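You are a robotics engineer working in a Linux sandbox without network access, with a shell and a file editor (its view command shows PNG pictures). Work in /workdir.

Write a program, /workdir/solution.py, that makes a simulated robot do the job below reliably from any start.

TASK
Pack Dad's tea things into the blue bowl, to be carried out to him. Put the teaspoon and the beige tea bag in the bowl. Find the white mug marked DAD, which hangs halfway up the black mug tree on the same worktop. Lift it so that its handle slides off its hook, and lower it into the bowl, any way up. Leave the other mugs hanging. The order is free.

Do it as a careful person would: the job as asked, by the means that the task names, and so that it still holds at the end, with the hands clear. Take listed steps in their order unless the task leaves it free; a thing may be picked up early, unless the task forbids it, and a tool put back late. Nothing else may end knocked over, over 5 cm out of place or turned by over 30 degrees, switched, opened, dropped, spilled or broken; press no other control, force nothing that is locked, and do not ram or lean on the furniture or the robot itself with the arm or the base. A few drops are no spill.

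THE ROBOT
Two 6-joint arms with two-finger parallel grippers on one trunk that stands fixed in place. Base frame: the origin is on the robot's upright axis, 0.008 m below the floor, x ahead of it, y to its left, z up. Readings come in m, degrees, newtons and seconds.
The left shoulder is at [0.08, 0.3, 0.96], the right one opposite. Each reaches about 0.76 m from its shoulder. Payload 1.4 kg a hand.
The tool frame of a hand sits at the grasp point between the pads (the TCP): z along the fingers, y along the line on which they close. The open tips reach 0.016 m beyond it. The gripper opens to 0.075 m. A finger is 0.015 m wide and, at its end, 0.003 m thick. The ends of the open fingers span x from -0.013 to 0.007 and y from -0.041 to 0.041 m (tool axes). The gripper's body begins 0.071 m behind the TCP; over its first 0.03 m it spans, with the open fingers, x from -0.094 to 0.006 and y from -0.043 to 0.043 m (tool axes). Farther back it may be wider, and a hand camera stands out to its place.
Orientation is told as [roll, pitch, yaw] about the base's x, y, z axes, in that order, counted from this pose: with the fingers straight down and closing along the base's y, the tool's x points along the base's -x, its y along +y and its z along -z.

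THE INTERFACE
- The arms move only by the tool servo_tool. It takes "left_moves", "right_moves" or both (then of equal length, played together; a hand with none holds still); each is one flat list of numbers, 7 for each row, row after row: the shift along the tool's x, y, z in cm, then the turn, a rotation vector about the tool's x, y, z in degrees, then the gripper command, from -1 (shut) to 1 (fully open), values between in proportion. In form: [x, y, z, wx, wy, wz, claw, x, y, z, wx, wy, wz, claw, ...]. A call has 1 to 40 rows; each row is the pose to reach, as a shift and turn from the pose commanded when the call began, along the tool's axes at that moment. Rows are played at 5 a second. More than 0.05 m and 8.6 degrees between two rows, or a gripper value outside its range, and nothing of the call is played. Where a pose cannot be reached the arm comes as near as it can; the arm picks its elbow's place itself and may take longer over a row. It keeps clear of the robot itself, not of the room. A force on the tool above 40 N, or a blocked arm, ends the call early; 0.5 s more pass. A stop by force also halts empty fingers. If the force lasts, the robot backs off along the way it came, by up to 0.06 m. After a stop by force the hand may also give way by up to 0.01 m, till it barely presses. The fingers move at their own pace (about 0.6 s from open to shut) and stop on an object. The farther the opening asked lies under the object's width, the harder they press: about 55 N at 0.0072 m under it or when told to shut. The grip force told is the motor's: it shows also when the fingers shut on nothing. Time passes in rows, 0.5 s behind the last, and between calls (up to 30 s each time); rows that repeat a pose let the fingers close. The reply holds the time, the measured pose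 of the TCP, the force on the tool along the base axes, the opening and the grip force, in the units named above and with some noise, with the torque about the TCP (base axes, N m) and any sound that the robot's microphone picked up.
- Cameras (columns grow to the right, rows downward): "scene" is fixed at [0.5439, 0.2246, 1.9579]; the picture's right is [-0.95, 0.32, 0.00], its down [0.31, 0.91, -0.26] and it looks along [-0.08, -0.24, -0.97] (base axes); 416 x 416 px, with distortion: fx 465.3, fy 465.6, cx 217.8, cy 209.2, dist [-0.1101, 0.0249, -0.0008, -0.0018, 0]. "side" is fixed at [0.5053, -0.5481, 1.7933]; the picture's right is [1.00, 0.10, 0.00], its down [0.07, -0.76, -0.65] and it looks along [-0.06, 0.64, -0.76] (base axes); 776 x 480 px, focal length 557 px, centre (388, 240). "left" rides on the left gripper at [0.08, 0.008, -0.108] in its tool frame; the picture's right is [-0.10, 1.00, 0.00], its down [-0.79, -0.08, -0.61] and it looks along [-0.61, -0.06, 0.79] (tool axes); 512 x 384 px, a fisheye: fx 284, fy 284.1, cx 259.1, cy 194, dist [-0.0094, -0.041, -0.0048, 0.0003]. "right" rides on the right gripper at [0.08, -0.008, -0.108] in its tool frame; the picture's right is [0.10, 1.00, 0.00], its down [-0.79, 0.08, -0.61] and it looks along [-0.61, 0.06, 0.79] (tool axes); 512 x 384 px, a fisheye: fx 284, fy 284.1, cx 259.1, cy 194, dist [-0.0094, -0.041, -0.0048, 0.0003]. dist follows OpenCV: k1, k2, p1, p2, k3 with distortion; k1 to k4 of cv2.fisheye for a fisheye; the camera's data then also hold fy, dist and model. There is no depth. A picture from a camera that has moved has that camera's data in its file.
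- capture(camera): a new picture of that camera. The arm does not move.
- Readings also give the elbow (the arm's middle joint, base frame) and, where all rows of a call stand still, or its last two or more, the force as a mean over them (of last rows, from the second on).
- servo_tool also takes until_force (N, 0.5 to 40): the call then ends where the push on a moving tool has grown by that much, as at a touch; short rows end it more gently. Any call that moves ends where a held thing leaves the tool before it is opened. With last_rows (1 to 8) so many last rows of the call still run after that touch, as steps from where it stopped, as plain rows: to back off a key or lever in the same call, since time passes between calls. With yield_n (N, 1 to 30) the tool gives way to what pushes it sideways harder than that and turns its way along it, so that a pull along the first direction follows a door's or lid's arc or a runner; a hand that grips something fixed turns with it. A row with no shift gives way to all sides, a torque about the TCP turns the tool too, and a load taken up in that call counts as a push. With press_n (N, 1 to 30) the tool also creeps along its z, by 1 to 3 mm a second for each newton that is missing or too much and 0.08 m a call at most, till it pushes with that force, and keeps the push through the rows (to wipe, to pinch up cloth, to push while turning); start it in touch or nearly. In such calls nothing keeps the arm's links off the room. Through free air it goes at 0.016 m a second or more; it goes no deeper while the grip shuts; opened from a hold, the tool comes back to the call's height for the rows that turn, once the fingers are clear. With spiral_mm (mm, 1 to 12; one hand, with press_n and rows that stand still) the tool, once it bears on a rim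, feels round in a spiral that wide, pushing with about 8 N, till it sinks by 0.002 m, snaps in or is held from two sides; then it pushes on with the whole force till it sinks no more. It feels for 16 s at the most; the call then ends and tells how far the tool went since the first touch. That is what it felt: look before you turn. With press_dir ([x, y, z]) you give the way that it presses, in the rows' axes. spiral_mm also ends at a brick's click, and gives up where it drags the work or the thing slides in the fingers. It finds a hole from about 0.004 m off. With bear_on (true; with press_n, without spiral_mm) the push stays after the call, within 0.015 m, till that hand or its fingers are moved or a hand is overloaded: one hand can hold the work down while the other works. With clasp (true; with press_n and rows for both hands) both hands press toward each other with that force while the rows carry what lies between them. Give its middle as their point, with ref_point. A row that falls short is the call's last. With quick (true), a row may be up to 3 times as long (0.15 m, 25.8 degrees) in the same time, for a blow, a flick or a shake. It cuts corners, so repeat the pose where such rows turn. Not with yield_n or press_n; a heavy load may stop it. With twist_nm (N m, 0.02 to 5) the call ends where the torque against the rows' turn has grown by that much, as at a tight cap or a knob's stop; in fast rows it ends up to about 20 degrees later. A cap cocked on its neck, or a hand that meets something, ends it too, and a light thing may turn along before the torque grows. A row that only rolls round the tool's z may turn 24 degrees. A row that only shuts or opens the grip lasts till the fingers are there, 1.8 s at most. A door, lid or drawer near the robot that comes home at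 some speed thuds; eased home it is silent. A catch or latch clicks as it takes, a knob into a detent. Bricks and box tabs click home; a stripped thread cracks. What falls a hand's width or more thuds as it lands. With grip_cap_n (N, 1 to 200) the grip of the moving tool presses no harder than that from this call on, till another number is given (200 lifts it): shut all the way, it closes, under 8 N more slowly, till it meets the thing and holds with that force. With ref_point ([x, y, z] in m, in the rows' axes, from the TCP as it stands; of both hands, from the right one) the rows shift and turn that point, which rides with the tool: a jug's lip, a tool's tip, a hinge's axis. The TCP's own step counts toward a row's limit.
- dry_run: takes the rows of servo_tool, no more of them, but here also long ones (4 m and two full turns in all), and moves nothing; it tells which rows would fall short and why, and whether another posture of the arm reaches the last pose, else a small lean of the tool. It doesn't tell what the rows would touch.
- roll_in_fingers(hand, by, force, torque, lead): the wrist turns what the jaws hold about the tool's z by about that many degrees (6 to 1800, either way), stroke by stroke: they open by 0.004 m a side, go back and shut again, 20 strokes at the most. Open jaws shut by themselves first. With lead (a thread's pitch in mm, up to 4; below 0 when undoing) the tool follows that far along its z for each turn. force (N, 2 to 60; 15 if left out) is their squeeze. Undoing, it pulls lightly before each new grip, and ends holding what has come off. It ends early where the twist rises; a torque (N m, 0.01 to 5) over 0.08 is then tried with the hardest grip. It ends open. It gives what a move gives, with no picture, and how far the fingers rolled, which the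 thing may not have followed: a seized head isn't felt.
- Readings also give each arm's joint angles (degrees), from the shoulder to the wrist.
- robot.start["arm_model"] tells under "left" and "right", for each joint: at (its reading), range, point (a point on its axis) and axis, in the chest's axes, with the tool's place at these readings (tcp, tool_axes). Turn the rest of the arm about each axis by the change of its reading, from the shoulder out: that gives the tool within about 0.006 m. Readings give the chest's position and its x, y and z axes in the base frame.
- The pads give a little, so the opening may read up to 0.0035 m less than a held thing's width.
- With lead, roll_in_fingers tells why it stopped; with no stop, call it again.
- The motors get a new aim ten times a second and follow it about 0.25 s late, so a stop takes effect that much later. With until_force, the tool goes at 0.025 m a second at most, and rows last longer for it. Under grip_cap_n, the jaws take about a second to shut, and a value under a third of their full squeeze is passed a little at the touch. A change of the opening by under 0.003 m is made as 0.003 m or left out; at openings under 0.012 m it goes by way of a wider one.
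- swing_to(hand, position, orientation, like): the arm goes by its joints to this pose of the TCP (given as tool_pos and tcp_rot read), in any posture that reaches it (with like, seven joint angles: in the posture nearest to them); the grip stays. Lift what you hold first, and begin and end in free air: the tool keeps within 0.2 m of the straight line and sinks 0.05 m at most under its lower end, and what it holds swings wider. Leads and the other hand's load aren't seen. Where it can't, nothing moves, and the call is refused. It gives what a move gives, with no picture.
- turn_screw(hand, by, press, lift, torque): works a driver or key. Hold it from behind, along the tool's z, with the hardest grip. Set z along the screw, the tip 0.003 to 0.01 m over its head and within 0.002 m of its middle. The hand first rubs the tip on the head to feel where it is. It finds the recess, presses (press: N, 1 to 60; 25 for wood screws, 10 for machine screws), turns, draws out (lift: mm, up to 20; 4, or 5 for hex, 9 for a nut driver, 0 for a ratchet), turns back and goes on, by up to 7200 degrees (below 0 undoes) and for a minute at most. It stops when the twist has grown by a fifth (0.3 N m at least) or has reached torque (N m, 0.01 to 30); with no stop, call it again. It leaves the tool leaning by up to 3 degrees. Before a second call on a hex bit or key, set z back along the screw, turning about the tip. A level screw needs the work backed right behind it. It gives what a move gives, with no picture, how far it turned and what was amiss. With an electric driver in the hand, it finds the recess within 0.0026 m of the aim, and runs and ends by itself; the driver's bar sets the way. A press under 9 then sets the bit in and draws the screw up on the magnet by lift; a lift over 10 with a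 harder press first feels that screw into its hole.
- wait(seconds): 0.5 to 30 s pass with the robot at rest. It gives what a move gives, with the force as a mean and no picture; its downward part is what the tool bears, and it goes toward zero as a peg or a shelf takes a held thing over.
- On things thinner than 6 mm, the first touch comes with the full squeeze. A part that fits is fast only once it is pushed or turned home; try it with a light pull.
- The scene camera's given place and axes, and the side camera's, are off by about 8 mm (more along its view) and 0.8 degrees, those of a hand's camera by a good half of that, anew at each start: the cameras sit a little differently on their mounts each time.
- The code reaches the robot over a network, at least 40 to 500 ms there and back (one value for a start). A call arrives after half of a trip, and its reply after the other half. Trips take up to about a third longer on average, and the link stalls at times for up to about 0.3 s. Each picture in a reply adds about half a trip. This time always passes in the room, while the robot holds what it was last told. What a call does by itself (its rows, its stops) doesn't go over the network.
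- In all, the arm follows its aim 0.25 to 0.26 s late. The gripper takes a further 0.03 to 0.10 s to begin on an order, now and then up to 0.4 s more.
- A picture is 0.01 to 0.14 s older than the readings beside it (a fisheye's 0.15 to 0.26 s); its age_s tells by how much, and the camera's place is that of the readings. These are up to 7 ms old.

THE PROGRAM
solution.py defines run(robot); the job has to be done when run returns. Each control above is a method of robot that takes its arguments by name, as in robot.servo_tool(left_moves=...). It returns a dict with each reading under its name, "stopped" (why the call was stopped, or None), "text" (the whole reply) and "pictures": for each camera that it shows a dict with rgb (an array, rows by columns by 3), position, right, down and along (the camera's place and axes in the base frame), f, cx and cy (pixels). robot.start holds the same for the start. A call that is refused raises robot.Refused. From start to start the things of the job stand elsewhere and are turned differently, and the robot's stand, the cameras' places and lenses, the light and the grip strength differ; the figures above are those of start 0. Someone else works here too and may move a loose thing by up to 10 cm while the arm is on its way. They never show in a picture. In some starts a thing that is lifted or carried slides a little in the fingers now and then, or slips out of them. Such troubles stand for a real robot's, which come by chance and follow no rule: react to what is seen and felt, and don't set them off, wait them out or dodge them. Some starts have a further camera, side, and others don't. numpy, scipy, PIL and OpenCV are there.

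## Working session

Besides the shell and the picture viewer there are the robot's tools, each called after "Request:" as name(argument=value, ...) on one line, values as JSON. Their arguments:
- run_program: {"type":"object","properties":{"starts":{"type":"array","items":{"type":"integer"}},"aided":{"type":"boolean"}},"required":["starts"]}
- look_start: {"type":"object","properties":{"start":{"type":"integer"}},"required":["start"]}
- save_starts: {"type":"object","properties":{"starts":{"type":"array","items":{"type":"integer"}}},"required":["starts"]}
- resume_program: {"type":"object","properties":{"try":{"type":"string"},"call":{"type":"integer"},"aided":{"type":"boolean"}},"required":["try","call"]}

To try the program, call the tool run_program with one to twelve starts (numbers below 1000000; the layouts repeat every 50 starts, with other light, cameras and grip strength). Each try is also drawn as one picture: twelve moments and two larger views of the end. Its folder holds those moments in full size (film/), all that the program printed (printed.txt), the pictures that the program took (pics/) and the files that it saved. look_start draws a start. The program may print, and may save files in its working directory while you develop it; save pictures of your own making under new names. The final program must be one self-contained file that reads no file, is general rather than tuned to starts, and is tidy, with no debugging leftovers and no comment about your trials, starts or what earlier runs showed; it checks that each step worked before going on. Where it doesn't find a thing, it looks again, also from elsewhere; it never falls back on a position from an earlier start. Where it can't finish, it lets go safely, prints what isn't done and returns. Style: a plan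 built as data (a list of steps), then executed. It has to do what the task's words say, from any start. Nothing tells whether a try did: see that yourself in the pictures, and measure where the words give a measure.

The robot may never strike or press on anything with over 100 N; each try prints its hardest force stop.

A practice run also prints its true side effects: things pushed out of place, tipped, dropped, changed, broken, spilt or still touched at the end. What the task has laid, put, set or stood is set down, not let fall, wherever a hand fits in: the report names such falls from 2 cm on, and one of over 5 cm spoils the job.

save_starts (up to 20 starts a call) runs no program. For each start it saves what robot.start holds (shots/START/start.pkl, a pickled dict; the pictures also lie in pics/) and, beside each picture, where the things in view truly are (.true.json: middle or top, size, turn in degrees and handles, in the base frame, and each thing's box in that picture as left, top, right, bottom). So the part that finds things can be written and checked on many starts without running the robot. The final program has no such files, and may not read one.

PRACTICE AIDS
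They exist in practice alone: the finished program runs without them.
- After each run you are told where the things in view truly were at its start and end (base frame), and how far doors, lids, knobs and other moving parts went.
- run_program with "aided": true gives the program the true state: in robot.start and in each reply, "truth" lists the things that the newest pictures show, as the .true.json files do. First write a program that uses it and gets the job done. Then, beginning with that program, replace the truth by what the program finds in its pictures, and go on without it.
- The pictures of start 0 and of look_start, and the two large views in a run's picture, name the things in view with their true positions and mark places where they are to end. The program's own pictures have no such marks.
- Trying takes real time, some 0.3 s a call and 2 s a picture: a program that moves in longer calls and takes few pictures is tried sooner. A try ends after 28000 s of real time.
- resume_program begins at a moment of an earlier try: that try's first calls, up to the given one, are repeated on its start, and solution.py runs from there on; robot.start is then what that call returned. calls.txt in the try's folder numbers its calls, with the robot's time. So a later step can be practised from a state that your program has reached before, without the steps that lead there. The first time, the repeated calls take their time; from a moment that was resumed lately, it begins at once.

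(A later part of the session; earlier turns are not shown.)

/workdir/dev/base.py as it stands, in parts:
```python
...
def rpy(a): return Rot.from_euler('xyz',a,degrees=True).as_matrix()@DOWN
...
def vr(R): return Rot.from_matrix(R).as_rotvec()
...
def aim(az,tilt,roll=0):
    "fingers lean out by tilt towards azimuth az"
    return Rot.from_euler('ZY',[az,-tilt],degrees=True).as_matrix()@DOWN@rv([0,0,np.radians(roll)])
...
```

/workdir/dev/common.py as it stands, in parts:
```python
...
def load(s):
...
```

View /workdir/start0/pics/000_side.png

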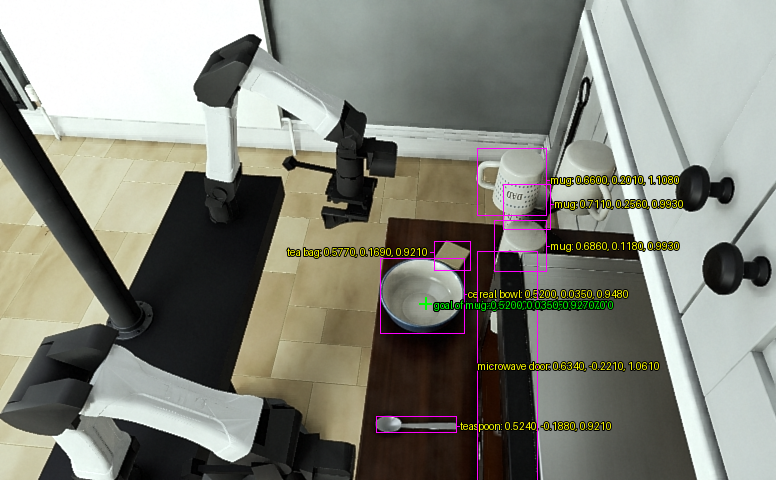

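View /workdir/dev/scene0.png

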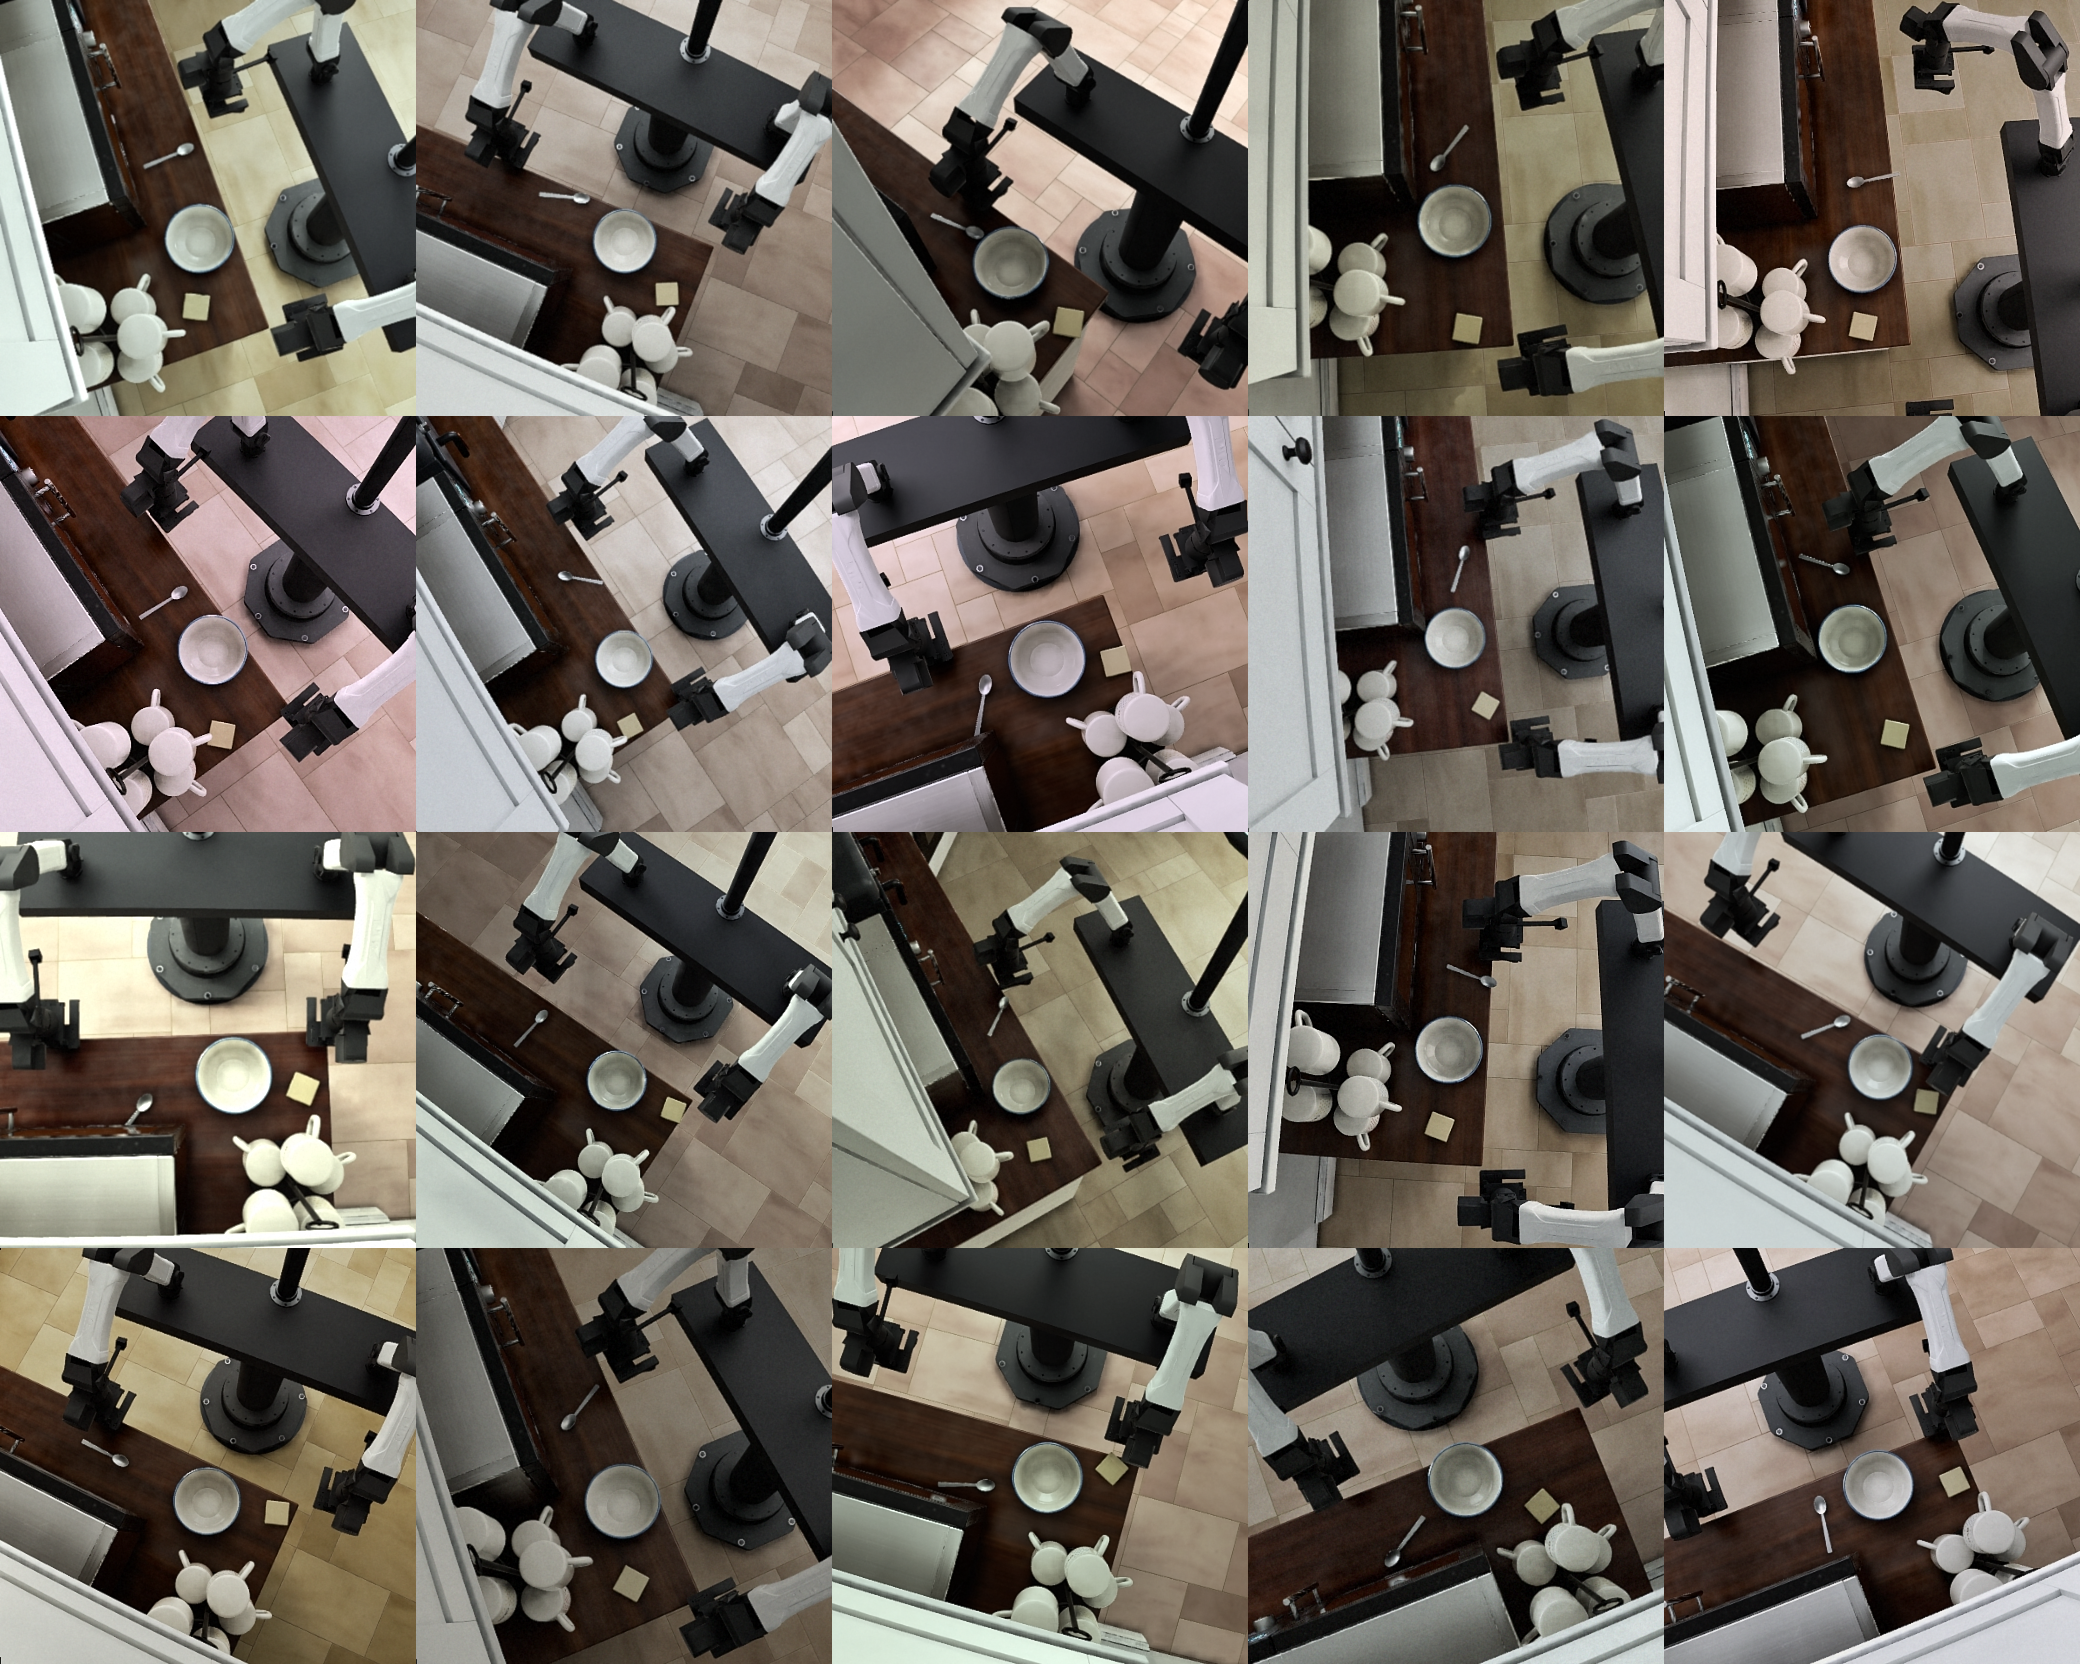

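```bash
cd /workdir; cat dev/ex2.py; cat dev/t7.py dev/t8.py; python3 -c "
import json;print(json.dumps(json.load(open('shots/0/pics/000_side.true.json')))[:3000])"
```

```text
def run(robot):
    log=[('start',None,robot.start)]
    A={h:Arm(robot,h,log) for h in('left','right')}
    T=robot.start['truth']; bowl=np.array([t for t in T if t['name']=='cereal bowl'][0]['centre'])
    rng=np.random.default_rng(1)
    try:
        for h,sg in(('left',1),('right',-1)):
            a=A[h]; a.move([0.33,0.3*sg,1.08],aim(0,35),hold=2)
            n=0
            for roll in [0,0,0,40,80,105,50,0,-40,-80,-105,-50,0]:
                for _ in range(300):
                    p=bowl+[rng.uniform(-.16,0.0),sg*rng.uniform(0.03,.2),rng.uniform(.12,.22)]
                    R=aim(np.degrees(np.arctan2(p[1]-.3*sg,p[0]-.06))+rng.uniform(-25,25),rng.uniform(25,70),roll)
                    cam=p+R@[.08,0,-.108]; ax=R@[-.45,0,.89]
                    if a.k.ik(p,R,margin=.1) is not None and unit(bowl+[.05,.05,0]-cam)@ax>.8 and cam[2]>1.05: break
                else: continue
                a.move(p,R,hold=3,tag=str(n)); a.snap(str(n)); n+=1
            a.move([0.33,0.3*sg,1.08],aim(0,35),hold=2)
    finally:
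        pickle.dump(log,open('log.pkl','wb'))
from t5 import *
ALL,S=pickle.load(open('all.pkl','rb'))
def room(T):
    d=[t for t in T if t['name']=='microwave door'][0]; b=[t for t in T if t['name']=='microwave start button'][0]
    v=np.array(b['centre'][:2])-d['pivot'][:2]; a=np.arctan2(v[1],v[0])-np.arctan2(-.444,-.005)-np.radians(-.3)
    return np.array(d['pivot'][:2]),a
ims=[]
for k in range(4):
    V=ALL[26*k:26*k+26]; o,a=room(V[0].T); z=V[0].z
    print(k,np.degrees(a),[t['yaw'] for t in V[0].T if t['name']=='mug tree'])
    X,Y=np.meshgrid(np.arange(-.25,.25,.001),np.arange(-.5,.45,.001),indexing='ij')
    P=np.stack([X,Y,0*X],-1)@Rz(a).T+[*o,z]; st=[]
    for v in V:
        uv=v.project(P); im=sample(v.img,uv); im/=np.percentile(v.img,90); im[~inmask(v,uv)]=np.nan; st.append(im)
    im=np.nan_to_num(np.nanmedian(st,0)); im=(np.clip(im,0,1)**.5*255).astype('uint8')
    for x in range(0,500,50): im[x,::6]=(0,255,0)
    for y in range(0,950,50): im[::6,y]=(0,255,0)
    ims.append(im)
sheet(ims,2)
from t5 import *
ALL,S=pickle.load(open('all.pkl','rb'))
def room(T):
    d=[t for t in T if t['name']=='microwave door'][0]; a=np.radians([t['yaw'] for t in T if t['name']=='mug tree'][0]+90.6)
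    return np.array(d['pivot'][:2]),a
# worktop edges: x of the silhouette against the slope of the ray
for nm,pts,tan,ax in(('front',np.c_[np.full(20,-.18),np.linspace(-.2,.28,20),np.zeros(20)],[0,1,0],0),('left',np.c_[np.linspace(-.17,.03,20),np.full(20,.303),np.zeros(20)],[1,0,0],1)):
    rows=[]
    for v in ALL:
        o,a=room(v.T); W=lambda P:P@Rz(a).T+[*o,v.z]; eye=(v.pos-[*o,v.z])@Rz(a)
        out=(eye[0]<-.18) if ax==0 else eye[1]>.303
        P=pts-[0,0,.03*out]; uv,n=normals(v,W(P),np.tile(Rz(a)@tan,(20,1))); 
        e=v.project(W(P+np.array([[-1e-3,0,0],[0,1e-3,0]][ax])))-uv; n*=np.sign((e*n).sum(1))[:,None]
        d,g=seek(v,uv,n,[0,-.5,-.5],12,15); ok=inmask(v,uv)&(g>0)
        if ok.sum()<8: continue
        r=v.rays((uv+d[:,None]*n)[ok])@Rz(a); sl=r[:,ax]/-r[:,2]; rows.append((np.median(sl),np.median(eye[ax]+sl*eye[2])))
    rows=np.array(sorted(rows)); print(nm,[(round(float(np.median(c[:,0])),2),round(float(np.median(c[:,1])),4)) for c in np.array_split(rows,10)])
# bowl floor ring
best=[]
for r in np.arange(.026,.042,.001):
    for z in np.arange(.002,.016,.001):
        sc=0
        for v in ALL[::2]:
            b=[t for t in v.T if t['name']=='cereal bowl'][0]; c=np.array([*b['centre'][:2],v.z]); f=lambda rr:lathe([(rr,z)],32)+c
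            P=f(r); q=P+(v.pos-P)*((v.z+.06-P[:,2])/(v.pos[2]-P[:,2]))[:,None]; ok=(np.linalg.norm((q-c)[:,:2],axis=1)<.064)&inmask(v,v.project(P))
            I=[sample(v.img,v.project(f(rr))[None])[0].mean(1) for rr in(r-.002,r,r+.002)]; sc+=np.clip(I[0]+I[2]-2*I[1],-15,15)[ok].sum()
        best.append((sc,r,z))
print(np.array(sorted(best)[-3:]))
# unrolled mugs
ims=[]
for v in ALL:
    for t in v.T:
        if t['name']!='mug' or abs(t['centre'][2]-v.z-.19)>.01 or t['yaw']<100: continue
        R,p=mugpose(t); e=(v.pos-p)@R; az=np.degrees(np.arctan2(e[1],e[0]))
        A,Z=np.meshgrid(np.radians(np.arange(200,-20,-.75)),np.arange(0,.092,.0005)); P=np.stack([.0393*np.cos(A),.0393*np.sin(A),Z],-1)@R.T+p; uv=v.project(P)
        if az>55 and inmask(v,uv)[90,140] and len(ims)<10: ims.append(sample(v.rgb,uv)); print(round(az),np.linalg.norm(e).round(2),end='; ')
sheet(ims,5)
{"time_s": 0.0, "things": [{"name": "teaspoon", "centre": [0.524, -0.188, 0.921], "size": [0.128, 0.022, 0.007], "yaw": -176.0, "tilt": 0, "foot_top_z": [0.917, 0.924], "box": [376, 416, 456, 432]}, {"name": "cereal bowl", "centre": [0.52, 0.035, 0.948], "size": [0.15, 0.146, 0.061], "yaw": -3.0, "tilt": 0, "foot_top_z": [0.917, 0.979], "box": [380, 258, 464, 333]}, {"name": "tea bag", "centre": [0.577, 0.169, 0.921], "size": [0.055, 0.055, 0.007], "yaw": 64.0, "tilt": 0, "foot_top_z": [0.917, 0.924], "box": [434, 241, 470, 270]}, {"name": "mug", "centre": [0.66, 0.201, 1.108], "size": [0.117, 0.078, 0.092], "yaw": 165.0, "tilt": 180, "foot_top_z": [1.062, 1.154], "handles": [[0.61, 0.215, 1.102]], "box": [477, 148, 546, 215]}, {"name": "microwave stop button", "centre": [0.616, -0.439, 0.964], "handles": [[0.614, -0.439, 0.964]], "moves": "slides", "axis": [1.0, -0.01, 0.0], "now": -0.0, "shut_open":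 [0.0, 0.002]}, {"name": "microwave start button", "centre": [0.616, -0.483, 0.964], "handles": [[0.614, -0.483, 0.964]], "moves": "slides", "axis": [1.0, -0.01, 0.0], "now": -0.0, "shut_open": [0.0, 0.002]}, {"name": "microwave door", "centre": [0.634, -0.221, 1.061], "handles": [[0.581, -0.376, 1.061]], "moves": "turns", "axis": [0.0, 0.0, -1.0], "pivot": [0.621, -0.039, 1.055], "now": 0.0, "shut_open": [0.0, 100.0], "box": [477, 251, 537, 480]}, {"name": "microwave time dial", "centre": [0.607, -0.461, 1.066], "handles": [[0.604, -0.461, 1.066]], "moves": "turns", "axis": [1.0, -0.01, 0.0], "pivot": [0.618, -0.461, 1.066], "now": 0.0, "shut_open": [0.0, 330.0]}, {"name": "mug", "centre": [0.711, 0.256, 0.993], "size": [0.117, 0.078, 0.092], "yaw": 110.0, "tilt": 180, "foot_top_z": [0.947, 1.039], "handles": [[0.693, 0.304, 0.987]], "box": [503, 184, 550, 229]}, {"name": "mug", "centre": [0.686, 0.118, 0.993], "size": [0.117, 0.078, 0.092], "yaw": -130.0, "tilt": 180, "foot_top_z": [0.947, 1.039], "handles": [[0.652, 0.079, 0.987]], "box": [494, 220, 546, 271]}]}
```

```bash
cd /workdir; cat > dev/ex3.py <<'EOF'
def run(robot):
    np.set_printoptions(precision=1,suppress=True,linewidth=200)
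    h='right'; st=dict(L=robot.start)
    cp=np.array(robot.start[h+'_tool_pos']); cR=rpy(robot.start[h+'_tcp_rot'])
    def go(p,R=None,hold=2,step=.03,tag='',claw=1,**kw):
        nonlocal cp,cR
        R=cR if R is None else R; p=np.array(p,float)
        d=cR.T@(p-cp); w=np.degrees(vr(cR.T@R)); n=int(max(1,np.ceil(np.linalg.norm(d)/step),np.ceil(np.linalg.norm(w)/7))); rows=[]
        for i in list(range(1,n+1))+[n]*hold: rows+=list(d*100*i/n)+list(w*i/n)+[claw]
        L=robot.servo_tool(right_moves=[float(x) for x in rows],**kw); cp,cR=p,R; show(L,tag); return L
    def show(L,tag):
        print(tag,'t',L['time_s'],'pos',L[h+'_tool_pos'],'err',(np.array(L[h+'_tool_pos'])-cp)*1000,np.degrees(vr(rpy(L[h+'_tcp_rot'])@cR.T)),'F',L[h+'_wrist_force'],'w',L[h+'_width'],L[h+'_gripper_force'],L['stopped'])
    go([.33,-.3,1.06],aim(0,35),tag='up')
    show(robot.wait(seconds=1),'wait'); go(cp,tag='zero'); go(cp,tag='zero')
    go([.5,-.25,1.0],aim(0,25),tag='out'); show(robot.wait(seconds=1),'wait'); go(cp,tag='zero')
    for i in range(5): go(cp+[0,0,-.002],tag='dn2')
    for i in range(5): go(cp+[0,0,.002],tag='up2')
    for i in range(4): go(cp+[0,.002,0],tag='l2')
    for i in range(4): go(cp+[0,-.002,0],tag='r2')
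    for i in range(4): go(cp+[.002,0,0],tag='f2')
    for i in range(4): go(cp+[-.002,0,0],tag='b2')
    go([.5,-.28,.95],tag='low')
    L=go([.5,-.28,.89],tag='touch',step=.005,until_force=4); print(L['text'])
    cp=np.array(L[h+'_tool_pos']); cR=rpy(L[h+'_tcp_rot'])
    go(cp,tag='zero'); go(cp+[0,0,.03],tag='up')
    L=go([.5,-.28,.89],tag='touch',step=.005,until_force=8); print(L['text'])
    cp=np.array(L[h+'_tool_pos']); cR=rpy(L[h+'_tcp_rot'])
    go(cp,tag='zero'); go(cp+[0,0,.02],tag='up')
    L=go(cp,tag='press',hold=10,press_n=3,press_dir=[float(x) for x in cR.T@[0,0,-1]]); print(L['text'])
    cp=np.array(L[h+'_tool_pos']); cR=rpy(L[h+'_tcp_rot'])
    go(cp,tag='zero'); go(cp,tag='shut',claw=-1,hold=5);  go(cp+[0,0,.05],tag='up')
    print([t['foot_top_z'] for t in robot.start['truth'] if t['name']=='cereal bowl'])
EOF
cat dev/base.py dev/ex3.py > solution.py
```

```text
(no output)
```

Request:
run_program(starts=[0], aided=true)

```text
start 0: the program ran to its end; ended at 67 s after 44 calls; force stops 0; side effects: none; picture: runs/008_start0/film.png
truly, at the start (base frame, m): teaspoon middle [0.524, -0.188, 0.921], turned -176.0 degrees; cereal bowl middle [0.52, 0.035, 0.948], turned -3.0 degrees; tea bag middle [0.577, 0.169, 0.921], turned 64.0 degrees; mug middle [0.66, 0.201, 1.108], turned 165.0 degrees; microwave stop button middle [0.616, -0.439, 0.964], slid to -0.0 (shut 0.0, open 0.002); microwave start button middle [0.616, -0.483, 0.964], slid to -0.0 (shut 0.0, open 0.002); microwave door middle [0.634, -0.221, 1.061], turned to 0.0 degrees (shut 0.0, open 100.0); microwave time dial middle [0.607, -0.461, 1.066], turned to 0.0 degrees (shut 0.0, open 330.0); mug middle [0.711, 0.256, 0.993], turned 110.0 degrees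; mug middle [0.686, 0.118, 0.993], turned -130.0 degrees
truly, at the end (base frame, m): teaspoon middle [0.524, -0.188, 0.921], turned -176.0 degrees; cereal bowl middle [0.52, 0.035, 0.948], turned -3.0 degrees; tea bag middle [0.577, 0.169, 0.921], turned 64.0 degrees; mug middle [0.66, 0.201, 1.108], turned 165.0 degrees; microwave door middle [0.634, -0.221, 1.061], turned to 0.0 degrees (shut 0.0, open 100.0); microwave stop button middle [0.616, -0.439, 0.964], slid to -0.0 (shut 0.0, open 0.002); microwave time dial middle [0.607, -0.461, 1.066], turned to 0.0 degrees (shut 0.0, open 330.0); microwave start button middle [0.616, -0.483, 0.964], slid to -0.0 (shut 0.0, open 0.002); microwave turntable middle [0.809, -0.231, 0.966], turned to 0.0 degrees (shut 0.0, open 90.0); mug middle [0.711, 0.256, 0.993], turned 110.0 degrees; mug middle [0.686, 0.118, 0.993], turned -130.0 degrees
truly, parts that move: microwave stop button slides from 0 (shut) to 2 (open) mm: -0 at the start, -0 to -0 on the way, -0 at the end; microwave start button slides from 0 (shut) to 2 (open) mm: -0 at the start, -0 to -0 on the way, -0 at the end; microwave door turns from 0 (shut) to 100 (open) degrees: 0 at the start, 0 to 0 on the way, 0 at the end; microwave time dial turns from 0 (shut) to 330 (open) degrees: 0 at the start, 0 to 0 on the way, 0 at the end; microwave turntable turns from 0 (shut) to 90 (open) degrees: 0 at the start, 0 to 0 on the way, 0 at the end
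's line, as far along as the tool got
time_s: 55.6
left_tool_pos: [0.308, 0.3005, 0.8855]
left_tcp_rot: [0.4, -0.6, -0.5]
left_wrist_force: [0.5, 0.4, -0.1]
left_wrist_torque: [0.02, 0.02, -0.02]
left_width: 0.0749
left_gripper_force: 0.0
left_joint angles: [0.2, 7.8, 0.0, 118.2, 53.4, 90.4, -0.3]
left_elbow: [0.116, 0.2999, 1.222]
right_tool_pos: [0.4999, -0.28, 0.9504]
right_tcp_rot: [-0.1, -24.4, 0.0]
right_wrist_force: [0.2, -0.1, -0.8]
right_wrist_torque: [0.0, -0.02, -0.06]
right_width: 0.0749
right_gripper_force: 0.0
right_joint angles: [2.9, 24.5, 0.0, 82.2, 49.0, 91.3, 2.6]
right_elbow: [0.1889, -0.294, 1.2]
right joints allow a turn about the tool's z of: [120.0, -120.0]
chest position: [-0.0001, -0.0002, 0.9599]
chest axes: [[1.0, 0.0, 0.0], [0.0, 1.0, 0.0], [0.0, 0.0, 1.0]]
stopped in row 4 (right hand): the force on the tool changed by as much as was asked; the commanded pose now lies on the row's line, as far along as the tool got
zero t 57.0 pos [0.4998, -0.2801, 0.9505] err [-0.1 -0.1  0.1] [ 0.  -0.  -0.1] F [4.4, 0.0, -0.6] w 0.0749 0.0 None
up t 58.3 pos [0.4977, -0.2799, 0.9662] err [-2.2  0.1 -4.2] [-0.1  0.3 -0. ] F [1.1, -0.3, -1.6] w 0.0749 0.0 None
press t 61.2 pos [0.4992, -0.2798, 0.9414] err [ -0.7   0.2 -29. ] [ 0.  -0.4  0. ] F [3.1, 0.5, 1.8] w 0.0749 0.0 None
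time_s: 61.2
left_tool_pos: [0.308, 0.3005, 0.8855]
left_tcp_rot: [0.4, -0.6, -0.5]
left_wrist_force: [-0.3, -0.8, 0.3]
left_mean force: [-0.04, -0.26, 0.04]
left_wrist_torque: [0.0, 0.05, -0.01]
left_width: 0.0749
left_gripper_force: 0.1
left_joint angles: [0.2, 7.8, 0.0, 118.2, 53.4, 90.4, -0.3]
left_elbow: [0.116, 0.2999, 1.222]
right_tool_pos: [0.4992, -0.2798, 0.9414]
right_tcp_rot: [-0.1, -24.8, 0.0]
right_wrist_force: [3.1, 0.5, 1.8]
right_mean force: [5.07, 0.34, 2.14]
right_wrist_torque: [-0.01, 0.03, -0.02]
right_width: 0.0749
right_gripper_force: 0.0
right_joint angles: [2.9, 24.1, 0.0, 84.9, 46.2, 91.3, 2.6]
right_elbow: [0.1879, -0.294, 1.2009]
right joints allow a turn about the tool's z of: [120.0, -120.0]
chest position: [-0.0001, -0.0002, 0.9599]
chest axes: [[1.0, 0.0, 0.0], [0.0, 1.0, 0.0], [0.0, 0.0, 1.0]]
zero t 62.6 pos [0.4992, -0.2798, 0.9414] err [0. 0. 0.] [0. 0. 0.] F [2.7, 0.6, 1.4] w 0.0749 0.1 None
shut t 65.0 pos [0.4984, -0.2791, 0.9397] err [-0.8  0.7 -1.7] [-0.   0.1 -0. ] F [1.5, 0.7, -0.4] w 0.0 42.4 None
up t 66.5 pos [0.4977, -0.2796, 0.9899] err [-1.5  0.2 -1.5] [0.1 0.  0. ] F [-2.4, -0.8, -1.4] w 0.0749 0.0 None
[[0.917, 0.979]]
```

```bash
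cd /workdir; grep -E " t [0-9]|stopped" runs/008_start0/printed.txt
```

```text
up t 2.3 pos [0.3305, -0.3001, 1.0558] err [ 0.5 -0.1 -4.2] [-0.1  0.5  0.1] F [0.3, -0.9, -2.5] w 0.0749 0.0 None
wait t 4.1 pos [0.3305, -0.3001, 1.0558] err [ 0.5 -0.1 -4.2] [-0.1  0.5  0.1] F [0.4, -0.8, -1.8] w 0.0749 0.1 None
zero t 5.5 pos [0.3305, -0.3001, 1.0558] err [ 0.5 -0.1 -4.2] [-0.1  0.5  0.1] F [0.0, -1.0, -1.9] w 0.0749 0.0 None
zero t 6.9 pos [0.3305, -0.3001, 1.0558] err [ 0.5 -0.1 -4.2] [-0.1  0.5  0.1] F [0.3, -0.2, -2.0] w 0.0749 0.0 None
out t 9.4 pos [0.4983, -0.2514, 1.0025] err [-1.7 -1.4  2.5] [ 0.1 -0.4  0.1] F [-7.0, -1.2, -2.5] w 0.0749 0.0 None
wait t 11.2 pos [0.4982, -0.2514, 1.0025] err [-1.8 -1.4  2.5] [ 0.1 -0.4  0.1] F [-5.4, -1.8, -2.6] w 0.0749 0.1 None
zero t 12.7 pos [0.4982, -0.2514, 1.0025] err [-1.8 -1.4  2.5] [ 0.1 -0.4  0.1] F [-5.5, -1.5, -2.8] w 0.0749 0.0 None
dn2 t 14.0 pos [0.4988, -0.2507, 1.0019] err [-1.2 -0.7  3.9] [ 0.1 -0.4  0.1] F [-2.1, -0.3, 1.3] w 0.0749 0.0 None
dn2 t 15.4 pos [0.4998, -0.2509, 1.0017] err [-0.2 -0.9  5.7] [ 0.2 -0.6  0.2] F [-0.1, -0.5, 2.4] w 0.0749 0.0 None
dn2 t 16.8 pos [0.4996, -0.251, 0.9985] err [-0.4 -1.   4.5] [ 0.1 -0.4  0.1] F [0.6, -1.2, 1.9] w 0.0749 0.0 None
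dn2 t 18.1 pos [0.4996, -0.2508, 0.9971] err [-0.4 -0.8  5.1] [ 0.1 -0.4  0.1] F [0.7, -0.5, 1.2] w 0.0749 0.0 None
dn2 t 19.5 pos [0.4996, -0.2506, 0.9946] err [-0.4 -0.6  4.6] [ 0.1 -0.3  0.1] F [0.9, -0.4, 1.0] w 0.0749 0.1 None
up2 t 20.9 pos [0.4997, -0.2509, 0.9946] err [-0.3 -0.9  2.6] [ 0.1 -0.3  0. ] F [-1.3, -0.6, 0.4] w 0.0749 0.1 None
up2 t 22.2 pos [0.4991, -0.2507, 0.9945] err [-0.9 -0.7  0.5] [ 0.1 -0.2  0.1] F [-4.0, -1.5, -2.9] w 0.0749 0.0 None
up2 t 23.6 pos [0.4993, -0.2508, 0.9972] err [-0.7 -0.8  1.2] [ 0.1 -0.3  0.1] F [-4.8, -1.0, -2.8] w 0.0749 0.0 None
up2 t 25.0 pos [0.5001, -0.2508, 1.0005] err [ 0.1 -0.8  2.5] [ 0.1 -0.4  0.1] F [-6.2, -0.5, -2.5] w 0.0749 0.1 None
up2 t 26.3 pos [0.4993, -0.2506, 1.0021] err [-0.7 -0.6  2.1] [ 0.1 -0.4  0.1] F [-5.6, -1.8, -2.8] w 0.0749 0.0 None
l2 t 27.6 pos [0.4993, -0.2496, 1.0021] err [-0.7 -1.6  2.1] [ 0.2 -0.4  0.1] F [-5.5, -0.1, -2.8] w 0.0749 0.1 None
l2 t 29.0 pos [0.4993, -0.2476, 1.0017] err [-0.7 -1.6  1.7] [ 0.2 -0.3  0.2] F [-5.1, -0.6, -2.4] w 0.0749 0.1 None
l2 t 30.3 pos [0.4991, -0.2452, 1.0018] err [-0.9 -1.2  1.8] [ 0.2 -0.3  0.2] F [-6.2, -0.9, -2.2] w 0.0749 0.0 None
l2 t 31.7 pos [0.4991, -0.2433, 1.0016] err [-0.9 -1.3  1.6] [ 0.2 -0.3  0.2] F [-5.1, -1.4, -2.9] w 0.0749 0.0 None
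r2 t 33.0 pos [0.499, -0.2437, 1.0017] err [-1.   0.3  1.7] [ 0.2 -0.2  0.2] F [-4.6, -1.3, -3.2] w 0.0749 0.1 None
r2 t 34.4 pos [0.4991, -0.245, 1.0016] err [-0.9  1.   1.6] [ 0.2 -0.2  0.1] F [-2.1, -0.9, 0.2] w 0.0749 0.0 None
r2 t 35.7 pos [0.4992, -0.2458, 1.0016] err [-0.8  2.2  1.6] [ 0.2 -0.2 -0. ] F [-2.5, -0.5, -2.1] w 0.0749 0.2 None
r2 t 37.1 pos [0.4991, -0.2478, 1.0019] err [-0.9  2.2  1.9] [ 0.1 -0.2 -0.2] F [-0.6, 0.8, 0.5] w 0.0749 0.1 None
f2 t 38.4 pos [0.4998, -0.2483, 1.0013] err [-2.2  1.7  1.3] [ 0.1 -0.2 -0.3] F [-5.7, -0.9, -3.8] w 0.0749 0.0 None
f2 t 39.8 pos [0.503, -0.249, 1.0024] err [-1.   1.   2.4] [ 0.1 -0.4 -0.3] F [-5.8, -0.1, -2.4] w 0.0749 0.1 None
f2 t 41.2 pos [0.505, -0.249, 1.0024] err [-1.   1.   2.4] [ 0.1 -0.4 -0.3] F [-5.3, 1.0, -2.0] w 0.0749 0.1 None
f2 t 42.6 pos [0.5073, -0.2488, 1.002] err [-0.7  1.2  2. ] [ 0.1 -0.5 -0.3] F [-5.5, -0.4, -2.9] w 0.0749 0.0 None
b2 t 44.0 pos [0.5072, -0.2487, 1.0022] err [1.2 1.3 2.2] [ 0.1 -0.5 -0.3] F [1.7, 0.9, 0.5] w 0.0749 0.0 None
b2 t 45.3 pos [0.5048, -0.2488, 0.9983] err [ 0.8  1.2 -1.7] [ 0.   0.2 -0.2] F [4.5, 1.9, 2.0] w 0.0749 0.1 None
b2 t 46.7 pos [0.5021, -0.2496, 0.9953] err [ 0.1  0.4 -4.7] [-0.1  0.7 -0.2] F [5.2, 0.7, 1.8] w 0.0749 0.1 None
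b2 t 48.0 pos [0.5003, -0.2496, 0.995] err [ 0.3  0.4 -5. ] [-0.1  0.8 -0.2] F [3.5, 1.4, 1.6] w 0.0749 0.0 None
low t 49.6 pos [0.5008, -0.279, 0.9464] err [ 0.8  1.  -3.6] [-0.2  0.8 -0.4] F [7.5, 0.4, 2.6] w 0.0749 0.1 None
touch t 51.2 pos [0.4995, -0.2791, 0.9361] err [-0.5  0.9 46.1] [-0.3  0.5 -0.4] F [-1.8, 0.6, -0.7] w 0.0749 0.0 stopped in row 4 (right hand): the force on the tool changed by as much as was asked; the commanded pose now lies on the row's line, as far along as the tool got
stopped in row 4 (right hand): the force on the tool changed by as much as was asked; the commanded pose now lies on the row's line, as far along as the tool got
zero t 52.6 pos [0.4995, -0.2794, 0.9362] err [ 0.  -0.3  0.1] [ 0.1 -0.1  0.2] F [3.7, 1.1, 1.3] w 0.0749 0.1 None
up t 54.1 pos [0.4994, -0.2805, 0.9593] err [-0.1 -1.4 -6.8] [0.2 0.3 0.3] F [-0.2, 0.3, -2.4] w 0.0749 0.1 None
touch t 55.6 pos [0.4999, -0.28, 0.9504] err [-0.1  0.  60.4] [0.2 0.1 0.4] F [0.2, -0.1, -0.8] w 0.0749 0.0 stopped in row 4 (right hand): the force on the tool changed by as much as was asked; the commanded pose now lies on the row's line, as far along as the tool got
stopped in row 4 (right hand): the force on the tool changed by as much as was asked; the commanded pose now lies on the row's line, as far along as the tool got
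zero t 57.0 pos [0.4998, -0.2801, 0.9505] err [-0.1 -0.1  0.1] [ 0.  -0.  -0.1] F [4.4, 0.0, -0.6] w 0.0749 0.0 None
up t 58.3 pos [0.4977, -0.2799, 0.9662] err [-2.2  0.1 -4.2] [-0.1  0.3 -0. ] F [1.1, -0.3, -1.6] w 0.0749 0.0 None
press t 61.2 pos [0.4992, -0.2798, 0.9414] err [ -0.7   0.2 -29. ] [ 0.  -0.4  0. ] F [3.1, 0.5, 1.8] w 0.0749 0.0 None
zero t 62.6 pos [0.4992, -0.2798, 0.9414] err [0. 0. 0.] [0. 0. 0.] F [2.7, 0.6, 1.4] w 0.0749 0.1 None
shut t 65.0 pos [0.4984, -0.2791, 0.9397] err [-0.8  0.7 -1.7] [-0.   0.1 -0. ] F [1.5, 0.7, -0.4] w 0.0 42.4 None
up t 66.5 pos [0.4977, -0.2796, 0.9899] err [-1.5  0.2 -1.5] [0.1 0.  0. ] F [-2.4, -0.8, -1.4] w 0.0749 0.0 None
```

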